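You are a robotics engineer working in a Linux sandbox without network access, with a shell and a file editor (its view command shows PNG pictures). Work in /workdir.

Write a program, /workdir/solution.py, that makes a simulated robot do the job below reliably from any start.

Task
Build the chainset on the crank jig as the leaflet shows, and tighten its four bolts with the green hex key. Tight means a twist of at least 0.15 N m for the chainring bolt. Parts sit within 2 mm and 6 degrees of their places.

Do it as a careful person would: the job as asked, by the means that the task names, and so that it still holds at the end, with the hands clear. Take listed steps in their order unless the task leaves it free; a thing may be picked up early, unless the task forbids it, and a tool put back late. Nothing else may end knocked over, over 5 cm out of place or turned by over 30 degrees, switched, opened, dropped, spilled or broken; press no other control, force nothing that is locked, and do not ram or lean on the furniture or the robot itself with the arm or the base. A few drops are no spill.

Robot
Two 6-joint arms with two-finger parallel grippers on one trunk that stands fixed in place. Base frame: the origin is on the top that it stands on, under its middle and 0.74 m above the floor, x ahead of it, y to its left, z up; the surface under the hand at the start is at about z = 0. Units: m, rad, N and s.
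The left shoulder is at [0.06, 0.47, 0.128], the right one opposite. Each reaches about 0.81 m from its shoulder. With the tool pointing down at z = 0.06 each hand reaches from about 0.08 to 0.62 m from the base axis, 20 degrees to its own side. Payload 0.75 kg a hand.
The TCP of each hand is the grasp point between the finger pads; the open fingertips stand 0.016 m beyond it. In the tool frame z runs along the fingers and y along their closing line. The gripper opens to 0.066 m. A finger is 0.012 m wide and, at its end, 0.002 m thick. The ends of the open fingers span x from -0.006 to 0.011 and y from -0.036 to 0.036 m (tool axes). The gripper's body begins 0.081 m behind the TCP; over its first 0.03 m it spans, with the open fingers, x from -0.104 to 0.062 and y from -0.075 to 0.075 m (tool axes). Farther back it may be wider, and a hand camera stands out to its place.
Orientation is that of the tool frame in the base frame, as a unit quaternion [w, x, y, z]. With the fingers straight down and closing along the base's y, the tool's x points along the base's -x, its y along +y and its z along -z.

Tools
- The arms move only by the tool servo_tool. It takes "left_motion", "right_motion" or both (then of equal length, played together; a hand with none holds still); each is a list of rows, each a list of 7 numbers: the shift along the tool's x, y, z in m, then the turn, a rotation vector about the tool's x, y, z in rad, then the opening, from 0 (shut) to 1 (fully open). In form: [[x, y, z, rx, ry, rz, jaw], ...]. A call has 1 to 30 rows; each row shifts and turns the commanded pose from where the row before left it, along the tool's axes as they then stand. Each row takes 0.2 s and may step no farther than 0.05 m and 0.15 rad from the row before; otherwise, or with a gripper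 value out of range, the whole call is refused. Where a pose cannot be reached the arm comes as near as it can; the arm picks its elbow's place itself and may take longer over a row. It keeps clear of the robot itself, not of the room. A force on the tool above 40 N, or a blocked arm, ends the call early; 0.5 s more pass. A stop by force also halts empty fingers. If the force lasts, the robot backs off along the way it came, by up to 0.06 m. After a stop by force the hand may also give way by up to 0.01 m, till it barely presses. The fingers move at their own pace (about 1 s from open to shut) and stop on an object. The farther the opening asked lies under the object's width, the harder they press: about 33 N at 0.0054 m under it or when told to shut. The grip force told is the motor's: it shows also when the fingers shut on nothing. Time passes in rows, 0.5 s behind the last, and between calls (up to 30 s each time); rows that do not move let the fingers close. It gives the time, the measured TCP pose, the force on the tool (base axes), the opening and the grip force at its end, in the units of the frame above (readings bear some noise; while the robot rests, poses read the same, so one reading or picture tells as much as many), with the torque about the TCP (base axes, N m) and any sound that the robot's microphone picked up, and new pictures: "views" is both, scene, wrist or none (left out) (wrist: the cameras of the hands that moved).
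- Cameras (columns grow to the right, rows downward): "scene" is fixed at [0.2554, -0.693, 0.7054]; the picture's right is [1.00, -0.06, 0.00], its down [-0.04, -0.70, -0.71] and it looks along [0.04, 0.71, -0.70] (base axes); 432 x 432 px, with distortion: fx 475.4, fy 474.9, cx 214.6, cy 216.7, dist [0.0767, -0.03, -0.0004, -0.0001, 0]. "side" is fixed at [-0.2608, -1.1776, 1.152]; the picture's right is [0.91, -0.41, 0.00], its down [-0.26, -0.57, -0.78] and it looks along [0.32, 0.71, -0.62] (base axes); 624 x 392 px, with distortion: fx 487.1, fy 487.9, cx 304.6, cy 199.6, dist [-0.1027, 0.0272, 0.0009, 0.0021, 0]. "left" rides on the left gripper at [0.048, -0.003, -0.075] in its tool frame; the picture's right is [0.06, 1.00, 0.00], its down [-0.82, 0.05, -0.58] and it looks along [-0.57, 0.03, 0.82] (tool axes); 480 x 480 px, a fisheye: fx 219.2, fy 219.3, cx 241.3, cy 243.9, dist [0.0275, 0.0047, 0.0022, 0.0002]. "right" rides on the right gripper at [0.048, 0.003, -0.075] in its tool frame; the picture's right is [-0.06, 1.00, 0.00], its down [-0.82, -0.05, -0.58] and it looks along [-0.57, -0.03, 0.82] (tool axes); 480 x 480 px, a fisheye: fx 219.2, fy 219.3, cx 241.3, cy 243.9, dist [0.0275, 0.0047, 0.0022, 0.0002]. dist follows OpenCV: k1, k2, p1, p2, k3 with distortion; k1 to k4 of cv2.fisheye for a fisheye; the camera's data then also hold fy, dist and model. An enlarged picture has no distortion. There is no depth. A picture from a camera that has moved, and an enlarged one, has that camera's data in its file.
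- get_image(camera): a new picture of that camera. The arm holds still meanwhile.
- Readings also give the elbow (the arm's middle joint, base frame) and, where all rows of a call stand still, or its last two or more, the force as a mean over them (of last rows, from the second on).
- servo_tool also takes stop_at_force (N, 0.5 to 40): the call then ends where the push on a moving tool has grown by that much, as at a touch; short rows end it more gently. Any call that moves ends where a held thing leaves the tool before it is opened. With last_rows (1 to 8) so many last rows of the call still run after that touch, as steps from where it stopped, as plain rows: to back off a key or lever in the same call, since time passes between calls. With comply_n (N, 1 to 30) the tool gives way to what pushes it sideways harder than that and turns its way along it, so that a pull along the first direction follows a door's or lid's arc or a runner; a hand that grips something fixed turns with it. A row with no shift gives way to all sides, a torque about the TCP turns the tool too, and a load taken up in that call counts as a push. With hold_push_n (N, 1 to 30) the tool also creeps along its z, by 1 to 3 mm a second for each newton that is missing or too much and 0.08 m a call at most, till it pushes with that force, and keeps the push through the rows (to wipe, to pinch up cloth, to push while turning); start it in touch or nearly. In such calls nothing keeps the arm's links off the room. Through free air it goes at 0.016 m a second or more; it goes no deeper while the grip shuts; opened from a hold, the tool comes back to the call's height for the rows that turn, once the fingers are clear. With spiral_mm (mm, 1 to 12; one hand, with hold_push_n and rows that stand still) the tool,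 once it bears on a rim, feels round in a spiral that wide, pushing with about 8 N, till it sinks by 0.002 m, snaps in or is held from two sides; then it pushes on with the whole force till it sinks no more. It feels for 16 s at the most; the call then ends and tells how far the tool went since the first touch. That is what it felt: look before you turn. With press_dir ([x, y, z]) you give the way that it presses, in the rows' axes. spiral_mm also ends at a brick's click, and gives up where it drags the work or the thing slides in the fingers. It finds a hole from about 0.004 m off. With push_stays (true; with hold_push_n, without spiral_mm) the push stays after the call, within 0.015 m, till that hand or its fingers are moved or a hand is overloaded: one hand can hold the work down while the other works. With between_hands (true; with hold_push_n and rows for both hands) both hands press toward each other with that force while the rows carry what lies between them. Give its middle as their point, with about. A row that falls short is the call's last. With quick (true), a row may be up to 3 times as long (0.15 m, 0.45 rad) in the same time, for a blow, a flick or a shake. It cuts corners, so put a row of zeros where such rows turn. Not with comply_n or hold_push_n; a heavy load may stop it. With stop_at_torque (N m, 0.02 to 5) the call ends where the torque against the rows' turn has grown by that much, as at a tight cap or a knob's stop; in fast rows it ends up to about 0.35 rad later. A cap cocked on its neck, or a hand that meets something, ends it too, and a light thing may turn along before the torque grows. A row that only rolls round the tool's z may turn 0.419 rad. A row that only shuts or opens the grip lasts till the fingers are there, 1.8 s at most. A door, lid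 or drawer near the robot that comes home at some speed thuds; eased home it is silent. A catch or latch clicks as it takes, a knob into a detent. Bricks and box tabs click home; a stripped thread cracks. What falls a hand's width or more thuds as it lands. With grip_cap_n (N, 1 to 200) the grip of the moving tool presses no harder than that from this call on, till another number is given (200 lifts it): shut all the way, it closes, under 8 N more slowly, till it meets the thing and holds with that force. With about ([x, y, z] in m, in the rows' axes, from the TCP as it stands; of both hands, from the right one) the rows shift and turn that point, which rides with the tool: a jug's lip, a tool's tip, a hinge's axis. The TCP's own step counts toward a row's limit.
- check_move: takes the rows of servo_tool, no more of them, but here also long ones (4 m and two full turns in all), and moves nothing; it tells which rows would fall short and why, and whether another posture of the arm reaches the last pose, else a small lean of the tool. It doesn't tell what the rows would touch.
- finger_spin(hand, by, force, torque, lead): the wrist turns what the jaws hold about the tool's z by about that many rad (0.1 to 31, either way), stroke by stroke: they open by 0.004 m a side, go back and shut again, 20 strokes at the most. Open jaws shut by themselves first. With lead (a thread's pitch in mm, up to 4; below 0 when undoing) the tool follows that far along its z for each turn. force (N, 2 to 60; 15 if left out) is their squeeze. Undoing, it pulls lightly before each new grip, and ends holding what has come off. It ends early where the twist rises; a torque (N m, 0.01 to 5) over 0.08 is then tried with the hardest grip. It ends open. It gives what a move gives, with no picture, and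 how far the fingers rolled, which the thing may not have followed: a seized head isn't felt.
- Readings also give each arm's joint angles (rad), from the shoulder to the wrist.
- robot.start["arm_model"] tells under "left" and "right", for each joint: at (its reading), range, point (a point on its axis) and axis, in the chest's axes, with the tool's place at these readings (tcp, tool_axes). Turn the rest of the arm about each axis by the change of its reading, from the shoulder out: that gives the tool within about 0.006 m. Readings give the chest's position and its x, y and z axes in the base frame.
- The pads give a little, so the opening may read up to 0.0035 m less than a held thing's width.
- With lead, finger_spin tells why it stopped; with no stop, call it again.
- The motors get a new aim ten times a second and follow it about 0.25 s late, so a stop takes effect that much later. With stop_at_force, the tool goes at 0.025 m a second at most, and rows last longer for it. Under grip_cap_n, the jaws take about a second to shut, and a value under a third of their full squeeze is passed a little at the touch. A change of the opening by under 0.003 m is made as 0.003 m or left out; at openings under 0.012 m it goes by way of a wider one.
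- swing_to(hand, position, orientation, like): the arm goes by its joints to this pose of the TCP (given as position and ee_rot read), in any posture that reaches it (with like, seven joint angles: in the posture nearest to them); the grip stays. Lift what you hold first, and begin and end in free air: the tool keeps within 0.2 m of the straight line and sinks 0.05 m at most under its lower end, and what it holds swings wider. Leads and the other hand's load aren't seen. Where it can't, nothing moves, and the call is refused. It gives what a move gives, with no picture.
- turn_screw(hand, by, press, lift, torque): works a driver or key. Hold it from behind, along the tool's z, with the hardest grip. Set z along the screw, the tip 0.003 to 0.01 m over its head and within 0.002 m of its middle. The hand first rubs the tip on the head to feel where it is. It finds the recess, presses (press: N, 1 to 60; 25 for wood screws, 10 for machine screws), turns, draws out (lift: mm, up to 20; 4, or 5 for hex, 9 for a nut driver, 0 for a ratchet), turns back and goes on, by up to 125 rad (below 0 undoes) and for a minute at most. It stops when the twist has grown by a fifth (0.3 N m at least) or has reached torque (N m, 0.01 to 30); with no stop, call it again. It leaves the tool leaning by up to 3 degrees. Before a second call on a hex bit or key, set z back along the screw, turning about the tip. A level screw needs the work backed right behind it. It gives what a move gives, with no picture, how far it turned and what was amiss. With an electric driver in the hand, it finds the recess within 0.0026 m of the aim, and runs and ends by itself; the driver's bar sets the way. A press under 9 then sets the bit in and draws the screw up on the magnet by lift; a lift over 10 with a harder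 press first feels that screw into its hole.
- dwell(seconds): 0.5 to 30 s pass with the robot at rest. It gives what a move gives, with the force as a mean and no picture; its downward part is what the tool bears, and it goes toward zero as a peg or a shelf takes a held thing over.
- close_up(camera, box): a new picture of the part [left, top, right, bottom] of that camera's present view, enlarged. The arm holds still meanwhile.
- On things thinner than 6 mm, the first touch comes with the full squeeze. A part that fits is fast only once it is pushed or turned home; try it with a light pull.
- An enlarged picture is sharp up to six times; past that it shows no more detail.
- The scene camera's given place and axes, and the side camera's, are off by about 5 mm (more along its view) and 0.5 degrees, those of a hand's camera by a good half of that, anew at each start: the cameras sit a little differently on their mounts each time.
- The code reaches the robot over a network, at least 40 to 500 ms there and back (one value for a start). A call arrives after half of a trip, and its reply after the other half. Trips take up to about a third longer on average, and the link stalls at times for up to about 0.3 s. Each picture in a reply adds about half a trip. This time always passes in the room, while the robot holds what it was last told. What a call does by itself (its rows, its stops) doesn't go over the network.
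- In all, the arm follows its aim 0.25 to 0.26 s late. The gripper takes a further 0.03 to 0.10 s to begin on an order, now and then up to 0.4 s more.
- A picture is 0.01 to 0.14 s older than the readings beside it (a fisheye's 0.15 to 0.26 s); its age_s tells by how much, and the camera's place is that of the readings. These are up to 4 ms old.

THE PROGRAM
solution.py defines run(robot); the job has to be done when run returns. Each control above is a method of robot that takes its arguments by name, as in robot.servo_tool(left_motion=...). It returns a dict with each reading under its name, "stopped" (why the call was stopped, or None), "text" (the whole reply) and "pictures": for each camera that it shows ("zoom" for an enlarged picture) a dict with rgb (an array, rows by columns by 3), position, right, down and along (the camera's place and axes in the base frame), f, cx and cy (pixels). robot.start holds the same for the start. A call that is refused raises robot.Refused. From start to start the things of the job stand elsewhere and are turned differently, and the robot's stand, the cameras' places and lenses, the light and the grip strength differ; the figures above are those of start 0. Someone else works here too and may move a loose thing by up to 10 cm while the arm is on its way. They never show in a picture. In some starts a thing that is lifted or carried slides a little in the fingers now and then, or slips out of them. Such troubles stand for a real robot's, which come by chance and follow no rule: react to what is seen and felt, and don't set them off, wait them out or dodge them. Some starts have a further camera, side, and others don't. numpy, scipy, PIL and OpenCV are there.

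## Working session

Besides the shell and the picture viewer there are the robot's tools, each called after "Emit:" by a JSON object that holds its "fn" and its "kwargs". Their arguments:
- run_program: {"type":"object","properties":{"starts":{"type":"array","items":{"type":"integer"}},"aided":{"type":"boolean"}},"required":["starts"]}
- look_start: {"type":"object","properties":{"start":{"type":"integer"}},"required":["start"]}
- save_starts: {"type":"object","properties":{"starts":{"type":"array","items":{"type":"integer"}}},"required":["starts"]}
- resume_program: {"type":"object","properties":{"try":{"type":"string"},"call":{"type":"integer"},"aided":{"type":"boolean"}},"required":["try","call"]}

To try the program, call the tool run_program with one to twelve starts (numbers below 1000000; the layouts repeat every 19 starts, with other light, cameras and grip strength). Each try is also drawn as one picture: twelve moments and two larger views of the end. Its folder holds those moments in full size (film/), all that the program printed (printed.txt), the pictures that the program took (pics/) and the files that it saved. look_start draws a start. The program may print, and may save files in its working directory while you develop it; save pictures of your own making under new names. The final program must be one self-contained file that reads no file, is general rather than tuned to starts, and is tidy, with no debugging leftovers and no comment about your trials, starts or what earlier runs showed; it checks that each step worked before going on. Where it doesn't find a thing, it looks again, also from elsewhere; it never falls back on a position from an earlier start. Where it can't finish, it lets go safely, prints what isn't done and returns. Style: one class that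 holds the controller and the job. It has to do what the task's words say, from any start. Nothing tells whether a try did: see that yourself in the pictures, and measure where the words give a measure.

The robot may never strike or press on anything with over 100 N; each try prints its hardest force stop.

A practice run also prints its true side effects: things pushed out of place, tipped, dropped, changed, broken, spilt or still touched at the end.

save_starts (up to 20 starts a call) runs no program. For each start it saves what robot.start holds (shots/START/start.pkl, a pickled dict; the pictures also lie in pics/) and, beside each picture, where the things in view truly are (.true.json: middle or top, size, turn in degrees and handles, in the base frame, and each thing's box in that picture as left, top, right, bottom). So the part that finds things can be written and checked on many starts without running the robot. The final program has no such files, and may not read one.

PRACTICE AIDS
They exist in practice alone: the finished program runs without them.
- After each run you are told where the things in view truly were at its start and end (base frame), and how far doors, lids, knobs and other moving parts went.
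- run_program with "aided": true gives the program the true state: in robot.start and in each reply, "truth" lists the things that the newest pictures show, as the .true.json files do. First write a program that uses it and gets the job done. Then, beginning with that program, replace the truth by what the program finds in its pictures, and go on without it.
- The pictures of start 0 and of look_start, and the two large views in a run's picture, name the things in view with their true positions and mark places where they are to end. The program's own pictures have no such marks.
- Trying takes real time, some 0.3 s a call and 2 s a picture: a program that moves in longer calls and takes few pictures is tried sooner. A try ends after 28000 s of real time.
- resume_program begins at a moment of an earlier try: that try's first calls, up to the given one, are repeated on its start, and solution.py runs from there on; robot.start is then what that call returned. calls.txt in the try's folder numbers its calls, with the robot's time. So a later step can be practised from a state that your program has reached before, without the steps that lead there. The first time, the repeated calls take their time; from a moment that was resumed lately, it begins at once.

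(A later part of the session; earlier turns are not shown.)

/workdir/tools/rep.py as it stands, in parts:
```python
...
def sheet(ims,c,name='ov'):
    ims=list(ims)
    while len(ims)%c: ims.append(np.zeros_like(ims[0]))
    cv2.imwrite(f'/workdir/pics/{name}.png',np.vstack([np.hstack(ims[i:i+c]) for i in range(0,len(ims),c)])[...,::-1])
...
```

Emit:
{"fn": "run_program", "kwargs": {"starts": [100,101,102,103,104,105,106,107,108,109,110,111]}}

```text
start 100: the program ran to its end; ended at 1535 s after 873 calls; force stops 0; side effects: none; picture: runs/035_start100/film.png
truly, at the start (base frame, m): crank arm middle [0.418, 0.04, 0.037], turned -95.0 degrees; chain guard middle [0.41, 0.303, 0.028], turned -95.0 degrees; big chainring middle [0.374, -0.186, 0.026], turned -95.0 degrees; small chainring middle [0.241, 0.277, 0.026], turned -95.0 degrees; chainring spacer middle [0.24, -0.145, 0.023], turned -95.0 degrees; chainring spacer middle [0.237, -0.181, 0.023], turned -95.0 degrees; chainring spacer middle [0.234, -0.217, 0.023], turned -95.0 degrees; chainring spacer middle [0.231, -0.252, 0.023], turned -95.0 degrees; chainring bolt middle [0.252, 0.153, 0.018], turned 175.0 degrees; chainring bolt middle [0.279, -0.199, 0.018], turned 22.0 degrees; chainring bolt middle [0.152, -0.266, 0.018], turned 56.0 degrees; chainring bolt middle [0.261, -0.255, 0.018], turned -36.0 degrees; hex key middle [0.279, -0.299, 0.064], turned -5.0 degrees; chainset board middle [0.318, 0.044, 0.024], turned -95.0 degrees; crank jig middle [0.24, 0.011, 0.032], turned -95.0 degrees; chainset leaflet middle [0.599, 0.016, 0.133], turned -95.0 degrees
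truly, at the end (base frame, m): crank arm middle [0.24, 0.015, 0.055], turned -95.0 degrees; chain guard middle [0.246, 0.086, 0.057], turned -95.0 degrees; big chainring middle [0.246, 0.086, 0.062], turned -95.0 degrees; small chainring middle [0.246, 0.086, 0.07], turned -95.0 degrees; chainring spacer middle [0.275, 0.11, 0.066], turned 71.0 degrees; chainring spacer middle [0.222, 0.115, 0.066], turned 157.0 degrees; chainring spacer middle [0.27, 0.057, 0.066], turned 158.0 degrees; chainring spacer middle [0.217, 0.062, 0.066], turned -173.0 degrees; chainring bolt middle [0.275, 0.11, 0.071], turned -26.0 degrees; chainring bolt middle [0.217, 0.061, 0.071], turned -53.0 degrees; chainring bolt middle [0.221, 0.115, 0.071], turned 16.0 degrees; chainring bolt middle [0.271, 0.057, 0.071], turned -52.0 degrees; hex key middle [0.28, -0.299, 0.064], turned -4.0 degrees; scrap tray middle [0.348, -0.671, 0.013], turned -95.0 degrees; chainset board middle [0.318, 0.044, 0.024], turned -95.0 degrees; rusty bearing middle [0.324, -0.774, 0.024], turned 85.0 degrees
The chainset is built and its four bolts are tight.

start 101: the program ran to its end; ended at 2148 s after 1080 calls; force stops 0; side effects: none; picture: runs/035_start101/film.png
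truly, at the start (base frame, m): crank arm middle [0.462, 0.057, 0.037], turned -84.0 degrees; chain guard middle [0.406, 0.314, 0.028], turned -84.0 degrees; big chainring middle [0.461, -0.173, 0.026], turned -84.0 degrees; small chainring middle [0.245, 0.257, 0.026], turned -84.0 degrees; chainring spacer middle [0.322, -0.157, 0.023], turned -84.0 degrees; chainring spacer middle [0.325, -0.193, 0.023], turned -84.0 degrees; chainring spacer middle [0.329, -0.229, 0.023], turned -84.0 degrees; chainring spacer middle [0.333, -0.265, 0.023], turned -84.0 degrees; chainring bolt middle [0.461, -0.07, 0.018], turned -173.0 degrees; chainring bolt middle [0.215, -0.051, 0.018], turned -135.0 degrees; chainring bolt middle [0.379, -0.342, 0.007], turned 169.0 degrees; chainring bolt middle [0.313, -0.296, 0.018], turned 80.0 degrees; hex key middle [0.389, -0.301, 0.064], turned 6.0 degrees; crank jig middle [0.293, -0.005, 0.032], turned -84.0 degrees; chainset board middle [0.363, 0.043, 0.024], turned -84.0 degrees; chainset leaflet middle [0.642, 0.072, 0.133], turned -84.0 degrees
truly, at the end (base frame, m): crank arm middle [0.293, -0.001, 0.055], turned -84.0 degrees; chain guard middle [0.286, 0.07, 0.057], turned -84.0 degrees; big chainring middle [0.285, 0.07, 0.062], turned -84.0 degrees; small chainring middle [0.285, 0.07, 0.07], turned -84.0 degrees; chainring spacer middle [0.31, 0.1, 0.066], turned 162.0 degrees; chainring spacer middle [0.256, 0.094, 0.066], turned -178.0 degrees; chainring spacer middle [0.315, 0.046, 0.066], turned -165.0 degrees; chainring spacer middle [0.262, 0.041, 0.066], turned -174.0 degrees; chainring bolt middle [0.315, 0.046, 0.071], turned -171.0 degrees; chainring bolt middle [0.309, 0.099, 0.071], turned -4.0 degrees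; chainring bolt middle [0.256, 0.094, 0.071], turned 124.0 degrees; chainring bolt middle [0.261, 0.04, 0.071], turned -62.0 degrees; hex key middle [0.39, -0.301, 0.064], turned 6.0 degrees; scrap tray middle [0.526, -0.654, 0.013], turned -84.0 degrees; chainset board middle [0.364, 0.043, 0.024], turned -84.0 degrees; chainset leaflet middle [0.642, 0.072, 0.133], turned -84.0 degrees
The chainset is built and its four bolts are tight.

start 102: the program ran to its end; ended at 917 s after 478 calls; force stops 0; side effects: none; picture: runs/035_start102/film.png
truly, at the start (base frame, m): crank arm middle [0.48, -0.009, 0.037], turned -96.0 degrees; chain guard middle [0.479, 0.254, 0.028], turned -96.0 degrees; big chainring middle [0.429, -0.234, 0.026], turned -96.0 degrees; small chainring middle [0.31, 0.233, 0.026], turned -96.0 degrees; chainring spacer middle [0.296, -0.188, 0.023], turned -96.0 degrees; chainring spacer middle [0.292, -0.224, 0.023], turned -96.0 degrees; chainring spacer middle [0.288, -0.26, 0.023], turned -96.0 degrees; chainring spacer middle [0.284, -0.296, 0.023], turned -96.0 degrees; chainring bolt middle [0.388, -0.097, 0.018], turned -151.0 degrees; chainring bolt middle [0.212, -0.09, 0.018], turned 95.0 degrees; chainring bolt middle [0.314, -0.379, 0.006], turned -171.0 degrees; chainring bolt middle [0.372, -0.013, 0.018], turned -161.0 degrees; hex key middle [0.331, -0.343, 0.064], turned -6.0 degrees; crank jig middle [0.301, -0.033, 0.032], turned -96.0 degrees; chainset board middle [0.38, -0.002, 0.024], turned -96.0 degrees; chainset leaflet middle [0.66, -0.036, 0.133], turned -96.0 degrees
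truly, at the end (base frame, m): crank arm middle [0.301, -0.029, 0.055], turned -97.0 degrees; chain guard middle [0.31, 0.041, 0.058], turned -97.0 degrees; big chainring middle [0.31, 0.041, 0.063], turned -97.0 degrees; small chainring middle [0.31, 0.041, 0.071], turned -97.0 degrees; chainring spacer middle [0.339, 0.065, 0.067], turned 48.0 degrees; chainring spacer middle [0.287, 0.071, 0.067], turned 35.0 degrees; chainring spacer middle [0.333, 0.011, 0.067], turned 4.0 degrees; chainring spacer middle [0.28, 0.018, 0.067], turned 5.0 degrees; chainring bolt middle [0.286, 0.071, 0.072], turned -95.0 degrees; chainring bolt middle [0.212, -0.09, 0.018], turned 95.0 degrees; chainring bolt middle [0.314, -0.379, 0.006], turned -171.0 degrees; chainring bolt middle [0.333, 0.012, 0.072], turned -136.0 degrees; hex key middle [0.331, -0.343, 0.064], turned -6.0 degrees; scrap tray middle [0.389, -0.717, 0.013], turned -96.0 degrees; crank jig middle [0.301, -0.033, 0.032], turned -97.0 degrees
Gave up, as bolt3 has moved. Not done: starting bolt3, starting bolt1, tightening bolt0, tightening bolt2, tightening bolt3, tightening bolt1, putting the key back, checking the chainset

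start 103: the program ran to its end; ended at 2175 s after 1016 calls; force stops 0; side effects: none; picture: runs/035_start103/film.png
truly, at the start (base frame, m): crank arm middle [0.431, 0.018, 0.037], turned -91.0 degrees; chain guard middle [0.405, 0.279, 0.028], turned -91.0 degrees; big chainring middle [0.402, -0.211, 0.026], turned -91.0 degrees; small chainring middle [0.239, 0.242, 0.026], turned -91.0 degrees; chainring spacer middle [0.266, -0.178, 0.023], turned -91.0 degrees; chainring spacer middle [0.265, -0.214, 0.023], turned -91.0 degrees; chainring spacer middle [0.264, -0.25, 0.023], turned -91.0 degrees; chainring spacer middle [0.264, -0.286, 0.023], turned -91.0 degrees; chainring bolt middle [0.289, -0.365, 0.007], turned -14.0 degrees; chainring bolt middle [0.211, -0.331, 0.018], turned 136.0 degrees; chainring bolt middle [0.179, -0.074, 0.018], turned 166.0 degrees; chainring bolt middle [0.156, -0.194, 0.007], turned -124.0 degrees; hex key middle [0.315, -0.329, 0.064], turned -1.0 degrees; crank jig middle [0.255, -0.023, 0.032], turned -91.0 degrees; chainset board middle [0.331, 0.016, 0.024], turned -91.0 degrees; chainset leaflet middle [0.608, 0.023, 0.133], turned -90.0 degrees
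truly, at the end (base frame, m): crank arm middle [0.255, -0.02, 0.055], turned -91.0 degrees; chain guard middle [0.257, 0.051, 0.057], turned -91.0 degrees; big chainring middle [0.257, 0.051, 0.062], turned -91.0 degrees; small chainring middle [0.257, 0.052, 0.07], turned -91.0 degrees; chainring spacer middle [0.284, 0.078, 0.066], turned 173.0 degrees; chainring spacer middle [0.231, 0.079, 0.066], turned -175.0 degrees; chainring spacer middle [0.283, 0.024, 0.066], turned -167.0 degrees; chainring spacer middle [0.23, 0.025, 0.066], turned -159.0 degrees; chainring bolt middle [0.231, 0.079, 0.071], turned -21.0 degrees; chainring bolt middle [0.283, 0.024, 0.071], turned -121.0 degrees; chainring bolt middle [0.284, 0.078, 0.071], turned 3.0 degrees; chainring bolt middle [0.229, 0.025, 0.071], turned -112.0 degrees; hex key middle [0.314, -0.33, 0.064], turned -1.0 degrees; scrap tray middle [0.409, -0.696, 0.013], turned -91.0 degrees; chainset board middle [0.331, 0.015, 0.024], turned -91.0 degrees; crank jig middle [0.255, -0.024, 0.032], turned -91.0 degrees
The chainset is built and its four bolts are tight.

start 104: the program ran to its end; ended at 1800 s after 1031 calls; force stops 0; side effects: none; picture: runs/035_start104/film.png
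truly, at the start (base frame, m): crank arm middle [0.457, 0.134, 0.037], turned -85.0 degrees; chain guard middle [0.403, 0.391, 0.028], turned -85.0 degrees; big chainring middle [0.454, -0.097, 0.026], turned -85.0 degrees; small chainring middle [0.242, 0.335, 0.026], turned -85.0 degrees; chainring spacer middle [0.315, -0.08, 0.023], turned -85.0 degrees; chainring spacer middle [0.318, -0.115, 0.023], turned -85.0 degrees; chainring spacer middle [0.322, -0.151, 0.023], turned -85.0 degrees; chainring spacer middle [0.325, -0.187, 0.023], turned -85.0 degrees; chainring bolt middle [0.398, 0.154, 0.018], turned -99.0 degrees; chainring bolt middle [0.181, 0.147, 0.007], turned -102.0 degrees; chainring bolt middle [0.208, 0.07, 0.018], turned -179.0 degrees; chainring bolt middle [0.204, -0.181, 0.006], turned -162.0 degrees; crank jig middle [0.287, 0.073, 0.032], turned -85.0 degrees; chainset board middle [0.358, 0.12, 0.024], turned -85.0 degrees; hex key middle [0.381, -0.224, 0.064], turned 5.0 degrees; chainset leaflet middle [0.637, 0.222, 0.133], turned -84.0 degrees
truly, at the end (base frame, m): crank arm middle [0.287, 0.077, 0.055], turned -85.0 degrees; chain guard middle [0.281, 0.147, 0.057], turned -85.0 degrees; big chainring middle [0.281, 0.148, 0.062], turned -85.0 degrees; small chainring middle [0.282, 0.147, 0.07], turned -85.0 degrees; chainring spacer middle [0.305, 0.177, 0.066], turned -19.0 degrees; chainring spacer middle [0.252, 0.172, 0.066], turned 72.0 degrees; chainring spacer middle [0.31, 0.123, 0.066], turned 141.0 degrees; chainring spacer middle [0.257, 0.119, 0.066], turned 145.0 degrees; chainring bolt middle [0.252, 0.172, 0.071], turned 136.0 degrees; chainring bolt middle [0.305, 0.177, 0.071], turned 164.0 degrees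; chainring bolt middle [0.257, 0.118, 0.071], turned 86.0 degrees; chainring bolt middle [0.31, 0.123, 0.071], turned 126.0 degrees; hex key middle [0.381, -0.224, 0.064], turned 6.0 degrees; chainset leaflet middle [0.637, 0.222, 0.133], turned -84.0 degrees; scrap tray middle [0.515, -0.578, 0.013], turned -85.0 degrees; chainset board middle [0.359, 0.12, 0.024], turned -85.0 degrees
The chainset is built and its four bolts are tight.

start 105: the program ran to its end; ended at 3800 s after 2168 calls; force stops 1, the hardest at 40 N; side effects: none; picture: runs/035_start105/film.png
truly, at the start (base frame, m): crank arm middle [0.401, 0.035, 0.037], turned -93.0 degrees; chain guard middle [0.386, 0.298, 0.028], turned -93.0 degrees; big chainring middle [0.364, -0.192, 0.026], turned -93.0 degrees; small chainring middle [0.218, 0.267, 0.026], turned -93.0 degrees; chainring spacer middle [0.228, -0.154, 0.023], turned -93.0 degrees; chainring spacer middle [0.226, -0.19, 0.023], turned -93.0 degrees; chainring spacer middle [0.224, -0.226, 0.023], turned -93.0 degrees; chainring spacer middle [0.222, -0.262, 0.023], turned -93.0 degrees; chainring bolt middle [0.114, -0.337, 0.007], turned 72.0 degrees; chainring bolt middle [0.043, -0.32, 0.006], turned -129.0 degrees; chainring bolt middle [0.297, -0.085, 0.018], turned 102.0 degrees; chainring bolt middle [0.298, -0.048, 0.018], turned 131.0 degrees; hex key middle [0.272, -0.307, 0.064], turned -3.0 degrees; chainset board middle [0.301, 0.037, 0.024], turned -93.0 degrees; crank jig middle [0.224, 0.001, 0.032], turned -93.0 degrees; chainset leaflet middle [0.58, -0.017, 0.133], turned -94.0 degrees
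truly, at the end (base frame, m): crank arm middle [0.225, 0.004, 0.055], turned -93.0 degrees; chain guard middle [0.229, 0.075, 0.057], turned -93.0 degrees; big chainring middle [0.229, 0.075, 0.062], turned -94.0 degrees; small chainring middle [0.23, 0.075, 0.07], turned -93.0 degrees; chainring spacer middle [0.257, 0.1, 0.066], turned 172.0 degrees; chainring spacer middle [0.204, 0.103, 0.066], turned 167.0 degrees; chainring spacer middle [0.254, 0.047, 0.066], turned 179.0 degrees; chainring spacer middle [0.201, 0.05, 0.066], turned -162.0 degrees; chainring bolt middle [0.191, 0.053, 0.081], turned 88.0 degrees; chainring bolt middle [0.258, 0.1, 0.072], turned 167.0 degrees; chainring bolt middle [0.255, 0.047, 0.071], turned -49.0 degrees; chainring bolt middle [0.204, 0.103, 0.071], turned 148.0 degrees; scrap tray middle [0.352, -0.677, 0.013], turned -93.0 degrees; chainset board middle [0.302, 0.036, 0.024], turned -93.0 degrees; hex key middle [0.414, 0.039, 0.022], turned 46.0 degrees; rusty bearing middle [0.331, -0.781, 0.024], turned 87.0 degrees
Gave up, as it took too many tries. Not done: tightening bolt3, tightening bolt1, putting the key back, checking the chainset

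start 106: the program ran to its end; ended at 1705 s after 925 calls; force stops 0; side effects: none; picture: runs/035_start106/film.png
truly, at the start (base frame, m): crank arm middle [0.442, 0.006, 0.037], turned -94.0 degrees; chain guard middle [0.429, 0.269, 0.028], turned -94.0 degrees; big chainring middle [0.403, -0.22, 0.026], turned -94.0 degrees; small chainring middle [0.26, 0.239, 0.026], turned -94.0 degrees; chainring spacer middle [0.268, -0.182, 0.023], turned -94.0 degrees; chainring spacer middle [0.266, -0.218, 0.023], turned -94.0 degrees; chainring spacer middle [0.264, -0.254, 0.023], turned -94.0 degrees; chainring spacer middle [0.261, -0.29, 0.023], turned -94.0 degrees; chainring bolt middle [0.194, -0.077, 0.018], turned 168.0 degrees; chainring bolt middle [0.387, 0.055, 0.018], turned 78.0 degrees; chainring bolt middle [0.175, -0.2, 0.018], turned 123.0 degrees; chainring bolt middle [0.403, -0.324, 0.018], turned 131.0 degrees; crank jig middle [0.265, -0.026, 0.032], turned -94.0 degrees; chainset board middle [0.342, 0.009, 0.024], turned -94.0 degrees; hex key middle [0.311, -0.335, 0.064], turned -4.0 degrees; chainset leaflet middle [0.619, 0.006, 0.133], turned -92.0 degrees
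truly, at the end (base frame, m): crank arm middle [0.265, -0.024, 0.055], turned -94.0 degrees; chain guard middle [0.27, 0.047, 0.057], turned -94.0 degrees; big chainring middle [0.27, 0.047, 0.062], turned -94.0 degrees; small chainring middle [0.27, 0.047, 0.07], turned -94.0 degrees; chainring spacer middle [0.298, 0.072, 0.066], turned 172.0 degrees; chainring spacer middle [0.245, 0.076, 0.066], turned 167.0 degrees; chainring spacer middle [0.295, 0.018, 0.066], turned -168.0 degrees; chainring spacer middle [0.242, 0.022, 0.066], turned -162.0 degrees; chainring bolt middle [0.241, 0.022, 0.071], turned 138.0 degrees; chainring bolt middle [0.298, 0.072, 0.071], turned 2.0 degrees; chainring bolt middle [0.245, 0.076, 0.071], turned 16.0 degrees; chainring bolt middle [0.295, 0.019, 0.071], turned -53.0 degrees; hex key middle [0.312, -0.335, 0.064], turned -4.0 degrees; scrap tray middle [0.388, -0.705, 0.013], turned -94.0 degrees; chainset board middle [0.342, 0.008, 0.024], turned -94.0 degrees; crank jig middle [0.265, -0.027, 0.032], turned -94.0 degrees
The chainset is built and its four bolts are tight.

start 107: the program ran to its end; ended at 1641 s after 951 calls; force stops 0; side effects: none; picture: runs/035_start107/film.png
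truly, at the start (base frame, m): crank arm middle [0.45, -0.001, 0.037], turned -95.0 degrees; chain guard middle [0.442, 0.262, 0.028], turned -95.0 degrees; big chainring middle [0.405, -0.227, 0.026], turned -95.0 degrees; small chainring middle [0.273, 0.236, 0.026], turned -95.0 degrees; chainring spacer middle [0.271, -0.185, 0.023], turned -95.0 degrees; chainring spacer middle [0.268, -0.221, 0.023], turned -95.0 degrees; chainring spacer middle [0.265, -0.257, 0.023], turned -95.0 degrees; chainring spacer middle [0.262, -0.293, 0.023], turned -95.0 degrees; chainring bolt middle [0.23, -0.313, 0.018], turned -4.0 degrees; chainring bolt middle [0.367, 0.041, 0.018], turned 75.0 degrees; chainring bolt middle [0.229, -0.221, 0.018], turned 129.0 degrees; chainring bolt middle [0.175, -0.309, 0.018], turned 22.0 degrees; crank jig middle [0.271, -0.03, 0.032], turned -95.0 degrees; chainset board middle [0.35, 0.004, 0.024], turned -95.0 degrees; hex key middle [0.31, -0.339, 0.064], turned -5.0 degrees; chainset leaflet middle [0.631, 0.005, 0.133], turned -93.0 degrees
truly, at the end (base frame, m): crank arm middle [0.27, -0.026, 0.055], turned -95.0 degrees; chain guard middle [0.277, 0.044, 0.057], turned -95.0 degrees; big chainring middle [0.277, 0.044, 0.062], turned -95.0 degrees; small chainring middle [0.277, 0.045, 0.07], turned -95.0 degrees; chainring spacer middle [0.306, 0.069, 0.066], turned 50.0 degrees; chainring spacer middle [0.253, 0.074, 0.066], turned 30.0 degrees; chainring spacer middle [0.301, 0.015, 0.066], turned 6.0 degrees; chainring spacer middle [0.248, 0.02, 0.066], turned 7.0 degrees; chainring bolt middle [0.252, 0.074, 0.071], turned -146.0 degrees; chainring bolt middle [0.306, 0.069, 0.071], turned -11.0 degrees; chainring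 bolt middle [0.247, 0.02, 0.071], turned 176.0 degrees; chainring bolt middle [0.301, 0.015, 0.071], turned -57.0 degrees; hex key middle [0.308, -0.34, 0.064], turned -5.0 degrees; scrap tray middle [0.379, -0.711, 0.013], turned -95.0 degrees; crank jig middle [0.27, -0.03, 0.032], turned -95.0 degrees; chainset board middle [0.348, 0.003, 0.024], turned -95.0 degrees
The chainset is built and its four bolts are tight.

start 108: the program ran to its end; ended at 2004 s after 972 calls; force stops 0; side effects: none; picture: runs/035_start108/film.png
truly, at the start (base frame, m): crank arm middle [0.427, 0.008, 0.037], turned -93.0 degrees; chain guard middle [0.41, 0.27, 0.028], turned -93.0 degrees; big chainring middle [0.391, -0.22, 0.026], turned -93.0 degrees; small chainring middle [0.242, 0.238, 0.026], turned -93.0 degrees; chainring spacer middle [0.255, -0.183, 0.023], turned -93.0 degrees; chainring spacer middle [0.254, -0.219, 0.023], turned -93.0 degrees; chainring spacer middle [0.252, -0.255, 0.023], turned -93.0 degrees; chainring spacer middle [0.25, -0.291, 0.023], turned -93.0 degrees; chainring bolt middle [0.157, -0.27, 0.018], turned -13.0 degrees; chainring bolt middle [0.327, 0.078, 0.018], turned 18.0 degrees; chainring bolt middle [0.178, -0.008, 0.018], turned -17.0 degrees; chainring bolt middle [0.29, -0.228, 0.018], turned -19.0 degrees; hex key middle [0.3, -0.335, 0.064], turned -3.0 degrees; crank jig middle [0.25, -0.027, 0.032], turned -93.0 degrees; chainset board middle [0.327, 0.009, 0.024], turned -93.0 degrees; chainset leaflet middle [0.611, -0.051, 0.133], turned -93.0 degrees
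truly, at the end (base frame, m): crank arm middle [0.251, -0.023, 0.055], turned -93.0 degrees; chain guard middle [0.254, 0.048, 0.057], turned -93.0 degrees; big chainring middle [0.254, 0.048, 0.062], turned -93.0 degrees; small chainring middle [0.254, 0.048, 0.07], turned -93.0 degrees; chainring spacer middle [0.282, 0.074, 0.066], turned -176.0 degrees; chainring spacer middle [0.229, 0.076, 0.066], turned -179.0 degrees; chainring spacer middle [0.28, 0.02, 0.066], turned -146.0 degrees; chainring spacer middle [0.226, 0.022, 0.066], turned -150.0 degrees; chainring bolt middle [0.229, 0.076, 0.071], turned -5.0 degrees; chainring bolt middle [0.282, 0.073, 0.071], turned 2.0 degrees; chainring bolt middle [0.28, 0.02, 0.071], turned -81.0 degrees; chainring bolt middle [0.226, 0.022, 0.071], turned 147.0 degrees; hex key middle [0.301, -0.336, 0.064], turned -2.0 degrees; scrap tray middle [0.382, -0.705, 0.013], turned -93.0 degrees; crank jig middle [0.25, -0.027, 0.032], turned -93.0 degrees
The chainset is built and its four bolts are tight.

start 109: the program ran to its end; ended at 1762 s after 1034 calls; force stops 0; side effects: none; picture: runs/035_start109/film.png
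truly, at the start (base frame, m): crank arm middle [0.456, 0.016, 0.037], turned -89.0 degrees; chain guard middle [0.422, 0.277, 0.028], turned -89.0 degrees; big chainring middle [0.435, -0.213, 0.026], turned -89.0 degrees; small chainring middle [0.257, 0.234, 0.026], turned -89.0 degrees; chainring spacer middle [0.298, -0.185, 0.023], turned -89.0 degrees; chainring spacer middle [0.298, -0.221, 0.023], turned -89.0 degrees; chainring spacer middle [0.299, -0.257, 0.023], turned -89.0 degrees; chainring spacer middle [0.299, -0.293, 0.023], turned -89.0 degrees; chainring bolt middle [0.327, 0.126, 0.018], turned -157.0 degrees; chainring bolt middle [0.156, -0.384, 0.006], turned 70.0 degrees; chainring bolt middle [0.354, 0.003, 0.018], turned -148.0 degrees; chainring bolt middle [0.336, -0.199, 0.018], turned 105.0 degrees; hex key middle [0.352, -0.334, 0.064], turned 1.0 degrees; crank jig middle [0.282, -0.03, 0.032], turned -89.0 degrees; chainset board middle [0.356, 0.011, 0.024], turned -89.0 degrees; chainset leaflet middle [0.642, 0.006, 0.133], turned -89.0 degrees
truly, at the end (base frame, m): crank arm middle [0.282, -0.026, 0.055], turned -89.0 degrees; chain guard middle [0.28, 0.045, 0.057], turned -89.0 degrees; big chainring middle [0.281, 0.045, 0.062], turned -89.0 degrees; small chainring middle [0.281, 0.045, 0.07], turned -89.0 degrees; chainring spacer middle [0.306, 0.072, 0.066], turned 70.0 degrees; chainring spacer middle [0.254, 0.071, 0.066], turned 57.0 degrees; chainring spacer middle [0.308, 0.019, 0.066], turned 29.0 degrees; chainring spacer middle [0.255, 0.017, 0.066], turned 6.0 degrees; chainring bolt middle [0.307, 0.072, 0.071], turned 2.0 degrees; chainring bolt middle [0.254, 0.017, 0.071], turned -73.0 degrees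; chainring bolt middle [0.308, 0.018, 0.071], turned -60.0 degrees; chainring bolt middle [0.253, 0.071, 0.071], turned -146.0 degrees; hex key middle [0.354, -0.333, 0.064], turned 1.0 degrees; scrap tray middle [0.458, -0.698, 0.013], turned -89.0 degrees; crank jig middle [0.282, -0.03, 0.032], turned -89.0 degrees; chainset board middle [0.356, 0.011, 0.024], turned -89.0 degrees
The chainset is built and its four bolts are tight.

start 110: the program ran to its end; ended at 2058 s after 1083 calls; force stops 0; side effects: none; picture: runs/035_start110/film.png
truly, at the start (base frame, m): crank arm middle [0.396, -0.003, 0.037], turned -87.0 degrees; chain guard middle [0.352, 0.256, 0.028], turned -87.0 degrees; big chainring middle [0.383, -0.233, 0.026], turned -87.0 degrees; small chainring middle [0.189, 0.207, 0.026], turned -87.0 degrees; chainring spacer middle [0.245, -0.211, 0.023], turned -87.0 degrees; chainring spacer middle [0.247, -0.246, 0.023], turned -87.0 degrees; chainring spacer middle [0.248, -0.282, 0.023], turned -87.0 degrees; chainring spacer middle [0.25, -0.318, 0.023], turned -87.0 degrees; chainring bolt middle [0.162, -0.185, 0.018], turned 55.0 degrees; chainring bolt middle [0.136, 0.063, 0.018], turned 23.0 degrees; chainring bolt middle [0.203, -0.23, 0.018], turned 39.0 degrees; chainring bolt middle [0.155, -0.128, 0.018], turned 64.0 degrees; hex key middle [0.304, -0.358, 0.064], turned 3.0 degrees; crank jig middle [0.224, -0.056, 0.032], turned -87.0 degrees; chainset board middle [0.296, -0.013, 0.024], turned -87.0 degrees; chainset leaflet middle [0.578, -0.008, 0.133], turned -89.0 degrees
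truly, at the end (base frame, m): crank arm middle [0.224, -0.053, 0.055], turned -87.0 degrees; chain guard middle [0.22, 0.018, 0.057], turned -87.0 degrees; big chainring middle [0.221, 0.018, 0.062], turned -87.0 degrees; small chainring middle [0.221, 0.018, 0.07], turned -87.0 degrees; chainring spacer middle [0.245, 0.046, 0.066], turned -164.0 degrees; chainring spacer middle [0.193, 0.044, 0.066], turned -142.0 degrees; chainring spacer middle [0.248, -0.007, 0.066], turned -120.0 degrees; chainring spacer middle [0.195, -0.01, 0.066], turned -135.0 degrees; chainring bolt middle [0.249, -0.007, 0.071], turned -77.0 degrees; chainring bolt middle [0.246, 0.046, 0.071], turned 15.0 degrees; chainring bolt middle [0.192, 0.044, 0.071], turned 110.0 degrees; chainring bolt middle [0.195, -0.01, 0.071], turned 168.0 degrees; hex key middle [0.303, -0.358, 0.064], turned 3.0 degrees; scrap tray middle [0.423, -0.717, 0.013], turned -87.0 degrees; crank jig middle [0.224, -0.057, 0.032], turned -87.0 degrees; chainset board middle [0.297, -0.013, 0.024], turned -87.0 degrees
The chainset is built and its four bolts are tight.

start 111: the program ran to its end; ended at 1718 s after 994 calls; force stops 0; side effects: none; picture: runs/035_start111/film.png
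truly, at the start (base frame, m): crank arm middle [0.445, 0.009, 0.037], turned -92.0 degrees; chain guard middle [0.424, 0.271, 0.028], turned -92.0 degrees; big chainring middle [0.411, -0.219, 0.026], turned -92.0 degrees; small chainring middle [0.257, 0.237, 0.026], turned -92.0 degrees; chainring spacer middle [0.275, -0.184, 0.023], turned -92.0 degrees; chainring spacer middle [0.274, -0.22, 0.023], turned -92.0 degrees; chainring spacer middle [0.273, -0.256, 0.023], turned -92.0 degrees; chainring spacer middle [0.271, -0.292, 0.023], turned -92.0 degrees; chainring bolt middle [0.118, -0.147, 0.006], turned 165.0 degrees; chainring bolt middle [0.335, 0.034, 0.018], turned 95.0 degrees; chainring bolt middle [0.309, -0.374, 0.009], turned 120.0 degrees; chainring bolt middle [0.224, -0.328, 0.018], turned 136.0 degrees; crank jig middle [0.268, -0.028, 0.032], turned -92.0 degrees; chainset board middle [0.345, 0.009, 0.024], turned -92.0 degrees; hex key middle [0.322, -0.336, 0.064], turned -2.0 degrees; chainset leaflet middle [0.625, 0.021, 0.133], turned -94.0 degrees
truly, at the end (base frame, m): crank arm middle [0.266, -0.025, 0.055], turned -92.0 degrees; chain guard middle [0.269, 0.046, 0.057], turned -92.0 degrees; big chainring middle [0.269, 0.047, 0.062], turned -92.0 degrees; small chainring middle [0.27, 0.046, 0.07], turned -92.0 degrees; chainring spacer middle [0.297, 0.072, 0.066], turned 173.0 degrees; chainring spacer middle [0.244, 0.074, 0.066], turned -177.0 degrees; chainring spacer middle [0.295, 0.018, 0.066], turned -167.0 degrees; chainring spacer middle [0.242, 0.021, 0.066], turned -161.0 degrees; chainring bolt middle [0.244, 0.074, 0.071], turned -97.0 degrees; chainring bolt middle [0.297, 0.072, 0.071], turned 2.0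 degrees; chainring bolt middle [0.241, 0.02, 0.071], turned -73.0 degrees; chainring bolt middle [0.295, 0.018, 0.071], turned -95.0 degrees; hex key middle [0.318, -0.337, 0.064], turned -1.0 degrees; scrap tray middle [0.408, -0.704, 0.013], turned -92.0 degrees; crank jig middle [0.266, -0.029, 0.032], turned -93.0 degrees; chainset board middle [0.342, 0.008, 0.024], turned -92.0 degrees
The chainset is built and its four bolts are tight.
```

```bash
cd /workdir; ls runs/035_start102 runs/035_start102/pics | tail -30; tail -50 runs/035_start102/calls.txt | cut -c1-220
```

```text
439_zoom.json
439_zoom.png
444_zoom.json
444_zoom.png
448_zoom.json
448_zoom.png
450_zoom.json
450_zoom.png
459_zoom.json
459_zoom.png
467_zoom.json
467_zoom.png
474_zoom.json
474_zoom.png
483_zoom.json
483_zoom.png
492_zoom.json
492_zoom.png
500_zoom.json
500_zoom.png
507_zoom.json
507_zoom.png
513_zoom.json
513_zoom.png
519_zoom.json
519_zoom.png
521_zoom.json
521_zoom.png
528_zoom.json
528_zoom.png
429 800.0 s servo_tool
430 801.3 s servo_tool
431 805.4 s servo_tool
432 806.6 s servo_tool
433 810.7 s servo_tool
434 810.9 s close_up
435 812.4 s servo_tool
436 813.5 s servo_tool
437 814.5 s servo_tool
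438 816.2 s servo_tool
439 817.4 s servo_tool
440 822.0 s servo_tool
441 823.3 s servo_tool
442 827.3 s servo_tool
443 827.5 s close_up
444 829.0 s servo_tool
445 830.1 s servo_tool
446 831.7 s servo_tool
447 833.0 s servo_tool
448 837.1 s servo_tool
449 838.3 s servo_tool
450 842.4 s servo_tool
451 842.6 s close_up
452 844.6 s servo_tool
453 852.9 s servo_tool
454 853.8 s servo_tool
455 860.6 s servo_tool
456 862.8 s servo_tool
457 863.0 s close_up
458 864.7 s servo_tool
459 865.8 s servo_tool
460 867.5 s servo_tool
461 874.6 s servo_tool
462 877.5 s servo_tool
463 877.7 s close_up
464 879.4 s servo_tool
465 880.5 s servo_tool
466 882.1 s servo_tool
467 890.5 s servo_tool
468 892.9 s servo_tool
469 893.1 s close_up
470 895.5 s servo_tool
471 895.6 s close_up
472 897.3 s servo_tool
473 898.3 s servo_tool
474 900.2 s servo_tool
475 907.3 s servo_tool
476 909.9 s servo_tool
477 910.1 s close_up
478 916.7 s servo_tool
```

View /workdir/runs/035_start102/film.png

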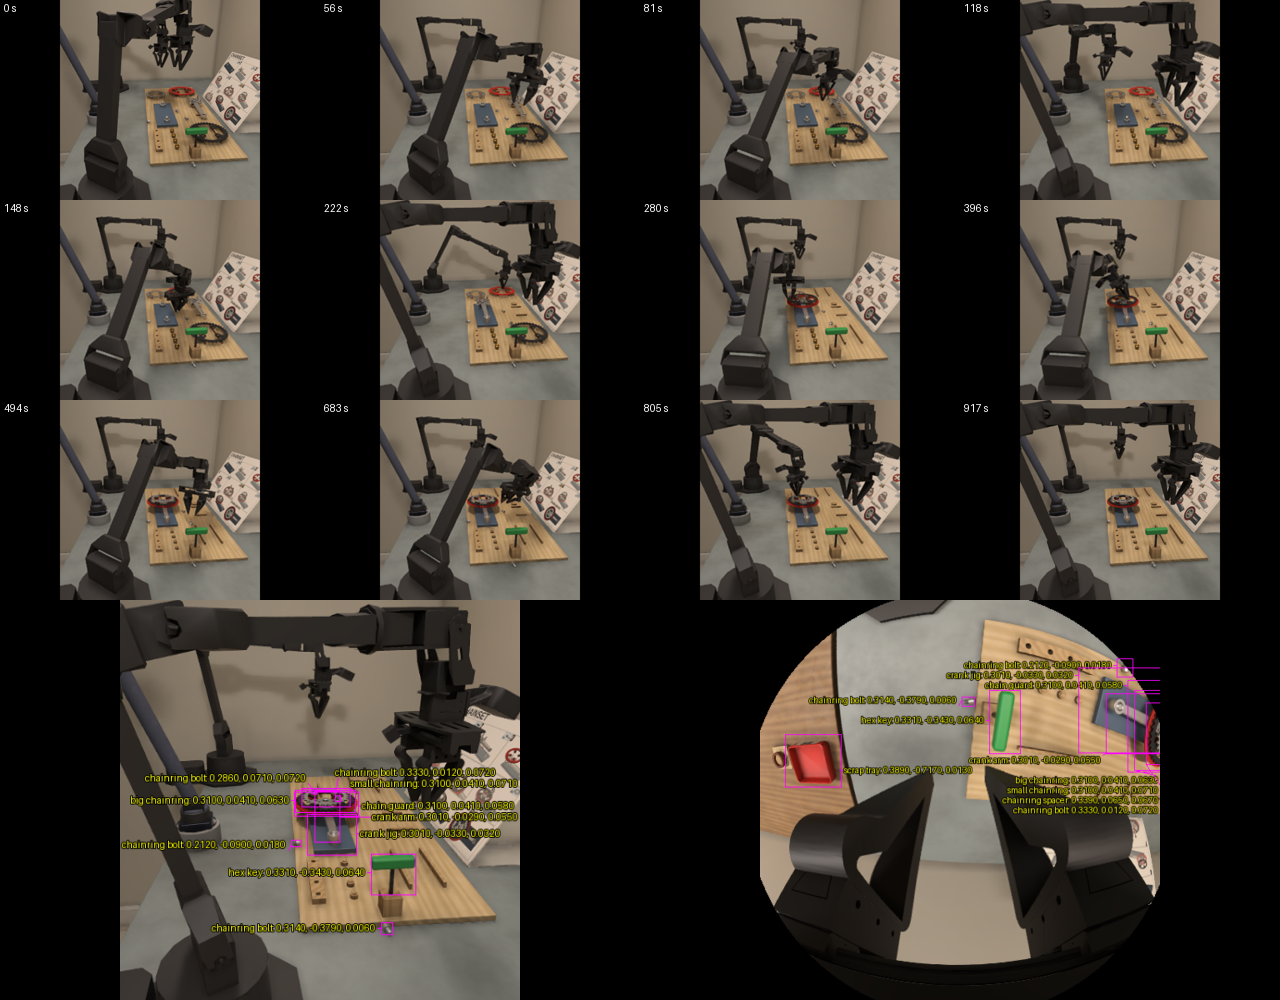

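```bash
cd /workdir && cat > tools/sheet.py <<'E'
import sys,glob,os,cv2,numpy as np
run=sys.argv[1]; a,b=int(sys.argv[2]),int(sys.argv[3]); size=int(sys.argv[4]) if len(sys.argv)>4 else 320
fs=[f for f in sorted(glob.glob(f'/workdir/runs/{run}/pics/*_zoom.png'),key=lambda f:int(os.path.basename(f).split('_')[0])) if a<=int(os.path.basename(f).split('_')[0])<=b]
ims=[]
for f in fs:
    im=cv2.resize(cv2.imread(f),(size,size),interpolation=cv2.INTER_AREA); cv2.putText(im,os.path.basename(f).split('_')[0],(3,16),0,0.55,(0,255,255),2); ims.append(im)
n=max(1,1280//size)
while len(ims)%n: ims.append(np.zeros_like(ims[0]))
cv2.imwrite('/workdir/pics/sheet.png',np.vstack([np.hstack(ims[i:i+n]) for i in range(0,len(ims),n)])); print(len(fs))
E
python3 tools/sheet.py 035_start102 490 540 420
```

```text
7
```

View /workdir/pics/sheet.png

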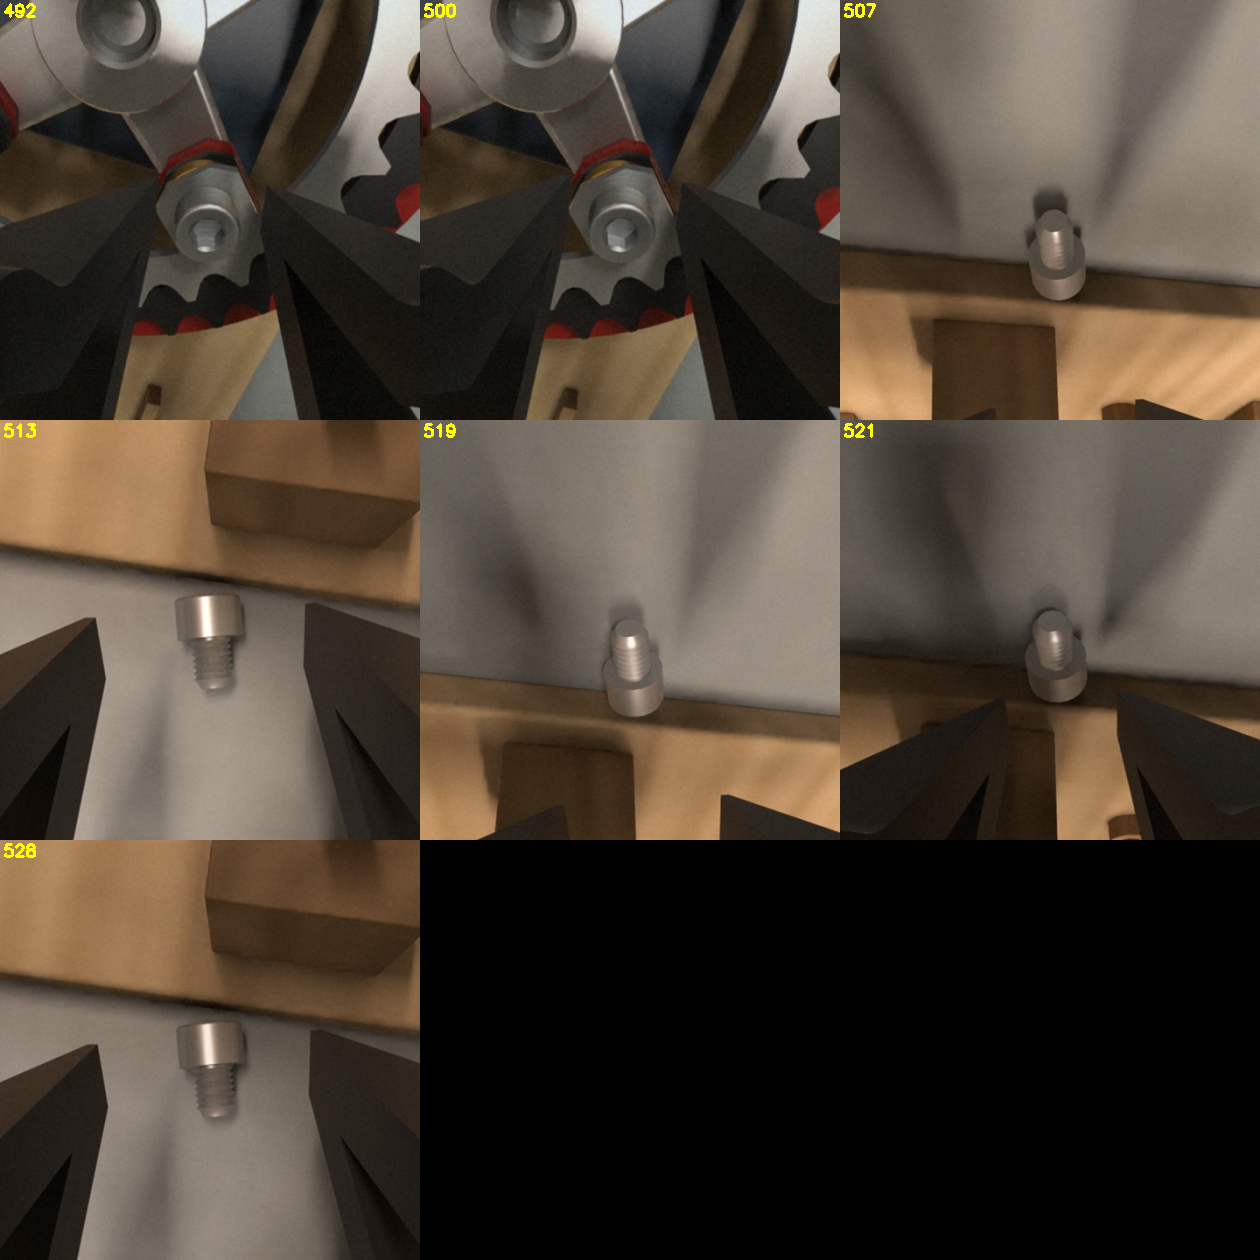

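View /workdir/runs/035_start105/film.png

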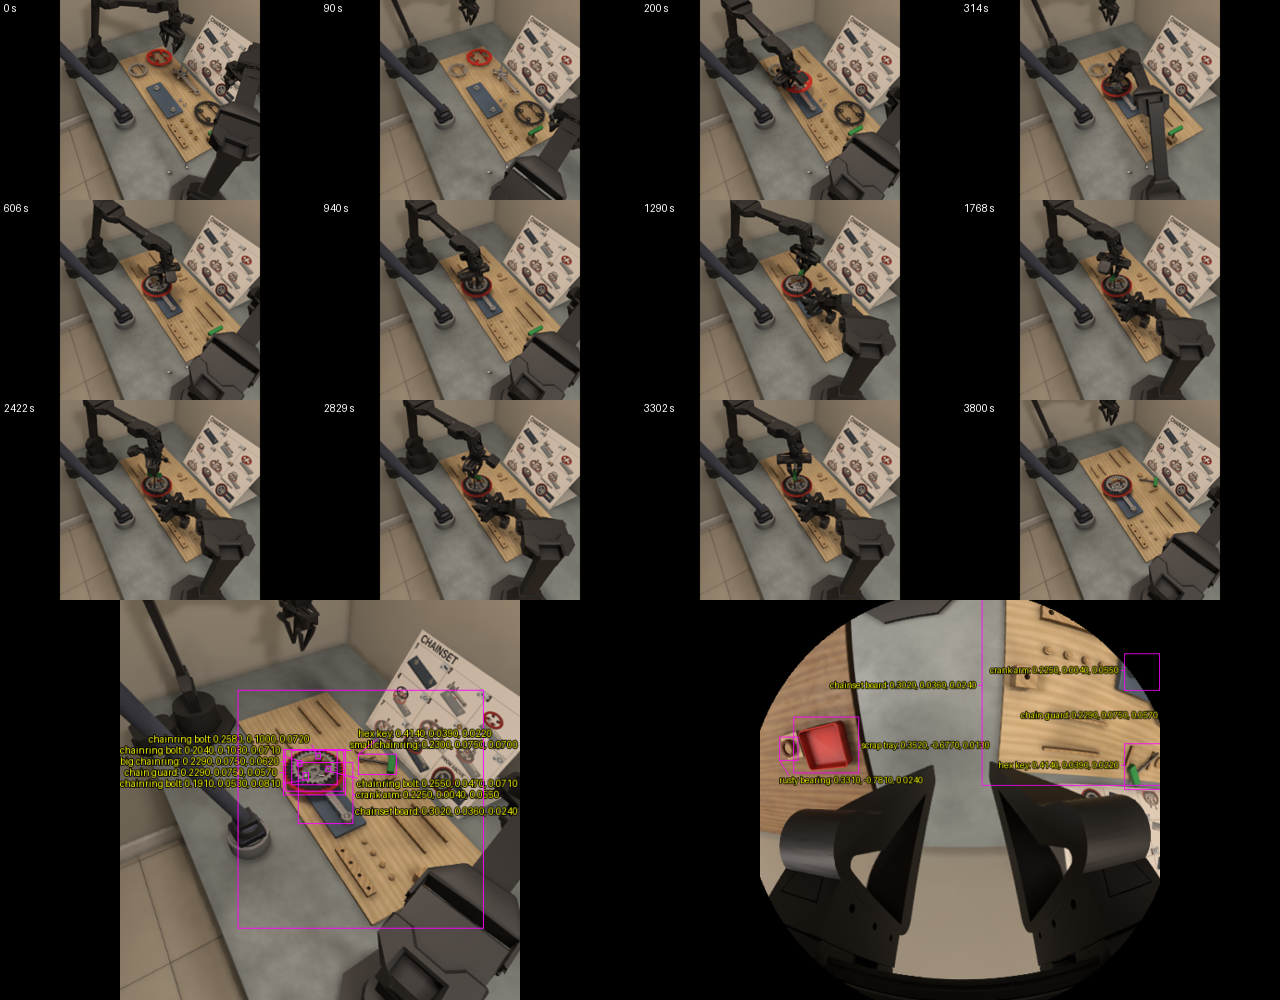

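```bash
cd /workdir && ls runs/035_start105/pics/*_zoom.png | sed 's/.*\///;s/_.*//' | sort -n | tr '\n' ' '; cat runs/035_start105/printed.txt; grep -v "servo_tool$\|close_up$" runs/035_start105/calls.txt | head
```

```text
006 007 010 011 014 018 019 022 023 026 029 030 031 032 033 035 036 039 041 044 045 046 047 048 049 051 053 058 059 060 061 062 064 065 069 070 072 073 074 075 076 079 083 085 092 095 097 100 106 108 111 117 120 122 125 131 135 137 143 146 148 151 157 159 161 168 170 172 178 183 185 188 194 196 199 201 206 208 211 217 219 222 225 230 232 235 242 244 246 251 256 259 262 268 270 272 281 286 291 293 299 301 306 307 311 312 317 323 325 332 339 346 352 358 364 371 375 377 383 387 390 391 395 396 401 405 407 414 421 427 435 443 450 456 461 464 480 481 482 483 484 485 486 488 490 492 498 500 506 508 512 513 519 520 526 531 533 539 548 557 564 571 579 588 590 596 598 605 607 610 611 617 618 623 626 628 637 644 649 656 665 670 675 677 682 685 689 691 701 704 706 707 709 710 712 713 715 716 724 725 741 743 747 749 750 752 753 755 756 758 759 764 765 777 780 784 786 787 789 790 792 793 795 796 805 806 814 816 820 822 824 826 827 829 830 832 833 842 843 869 872 875 877 878 880 881 883 884 886 887 891 894 896 906 908 913 915 925 928 930 931 933 934 936 937 939 940 944 945 972 974 977 979 980 982 983 985 986 988 989 994 995 997 998 1025 1027 1030 1032 1033 1035 1036 1038 1039 1041 1042 1049 1050 1052 1053 1080 1082 1085 1087 1088 1090 1091 1093 1094 1096 1097 1101 1102 1128 1130 1134 1136 1137 1139 1140 1142 1143 1145 1146 1152 1153 1179 1181 1184 1186 1187 1189 1190 1192 1193 1195 1196 1202 1203 1229 1231 1234 1236 1237 1239 1240 1242 1243 1245 1246 1251 1252 1279 1281 1284 1286 1287 1289 1290 1292 1293 1295 1296 1301 1302 1310 1312 1321 1323 1327 1329 1330 1332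 1333 1335 1336 1338 1339 1344 1345 1371 1373 1376 1378 1379 1381 1382 1384 1385 1387 1388 1392 1393 1419 1422 1425 1427 1428 1430 1431 1433 1434 1436 1437 1442 1443 1469 1471 1474 1476 1477 1479 1480 1482 1483 1485 1486 1494 1495 1522 1524 1527 1529 1530 1532 1533 1535 1536 1538 1539 1546 1547 1549 1550 1552 1553 1579 1582 1585 1587 1588 1590 1591 1593 1594 1596 1597 1602 1603 1629 1631 1634 1636 1637 1639 1640 1642 1643 1645 1646 1652 1653 1656 1657 1684 1686 1689 1691 1692 1694 1695 1697 1698 1700 1701 1705 1706 1732 1734 1737 1739 1740 1742 1743 1745 1746 1748 1749 1758 1759 1786 1788 1791 1793 1794 1796 1797 1799 1800 1802 1803 1808 1809 1811 1812 1838 1840 1843 1845 1846 1848 1849 1851 1852 1855 1856 1860 1861 1887 1889 1892 1894 1895 1897 1898 1900 1901 1903 1904 1908 1909 1935 1937 1940 1942 1943 1945 1946 1948 1949 1951 1952 1958 1959 1961 1962 1964 1965 1991 1993 1996 1998 1999 2001 2002 2004 2005 2007 2008 2014 2015 2017 2018 2020 2021 2029 2031 2035 2037 2038 2040 2041 2043 2044 2046 2047 2054 2055 2081 2083 2086 2088 2089 2091 2092 2094 2095 2097 2098 2107 2108 2134 2136 2139 2141 2142 2144 2145 2147 2148 2150 2151 2157 2158 2185 2187 2190 2192 2193 2195 2196 2198 2199 2201 2202 2207 2208 2234 2236 Gave up, as it took too many tries. Not done: tightening bolt3, tightening bolt1, putting the key back, checking the chainset
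1 19.3 s swing_to
2 20.5 s swing_to
```

```bash
cd /workdir && python3 tools/sheet.py 035_start105 456 626 213
```

```text
42
```

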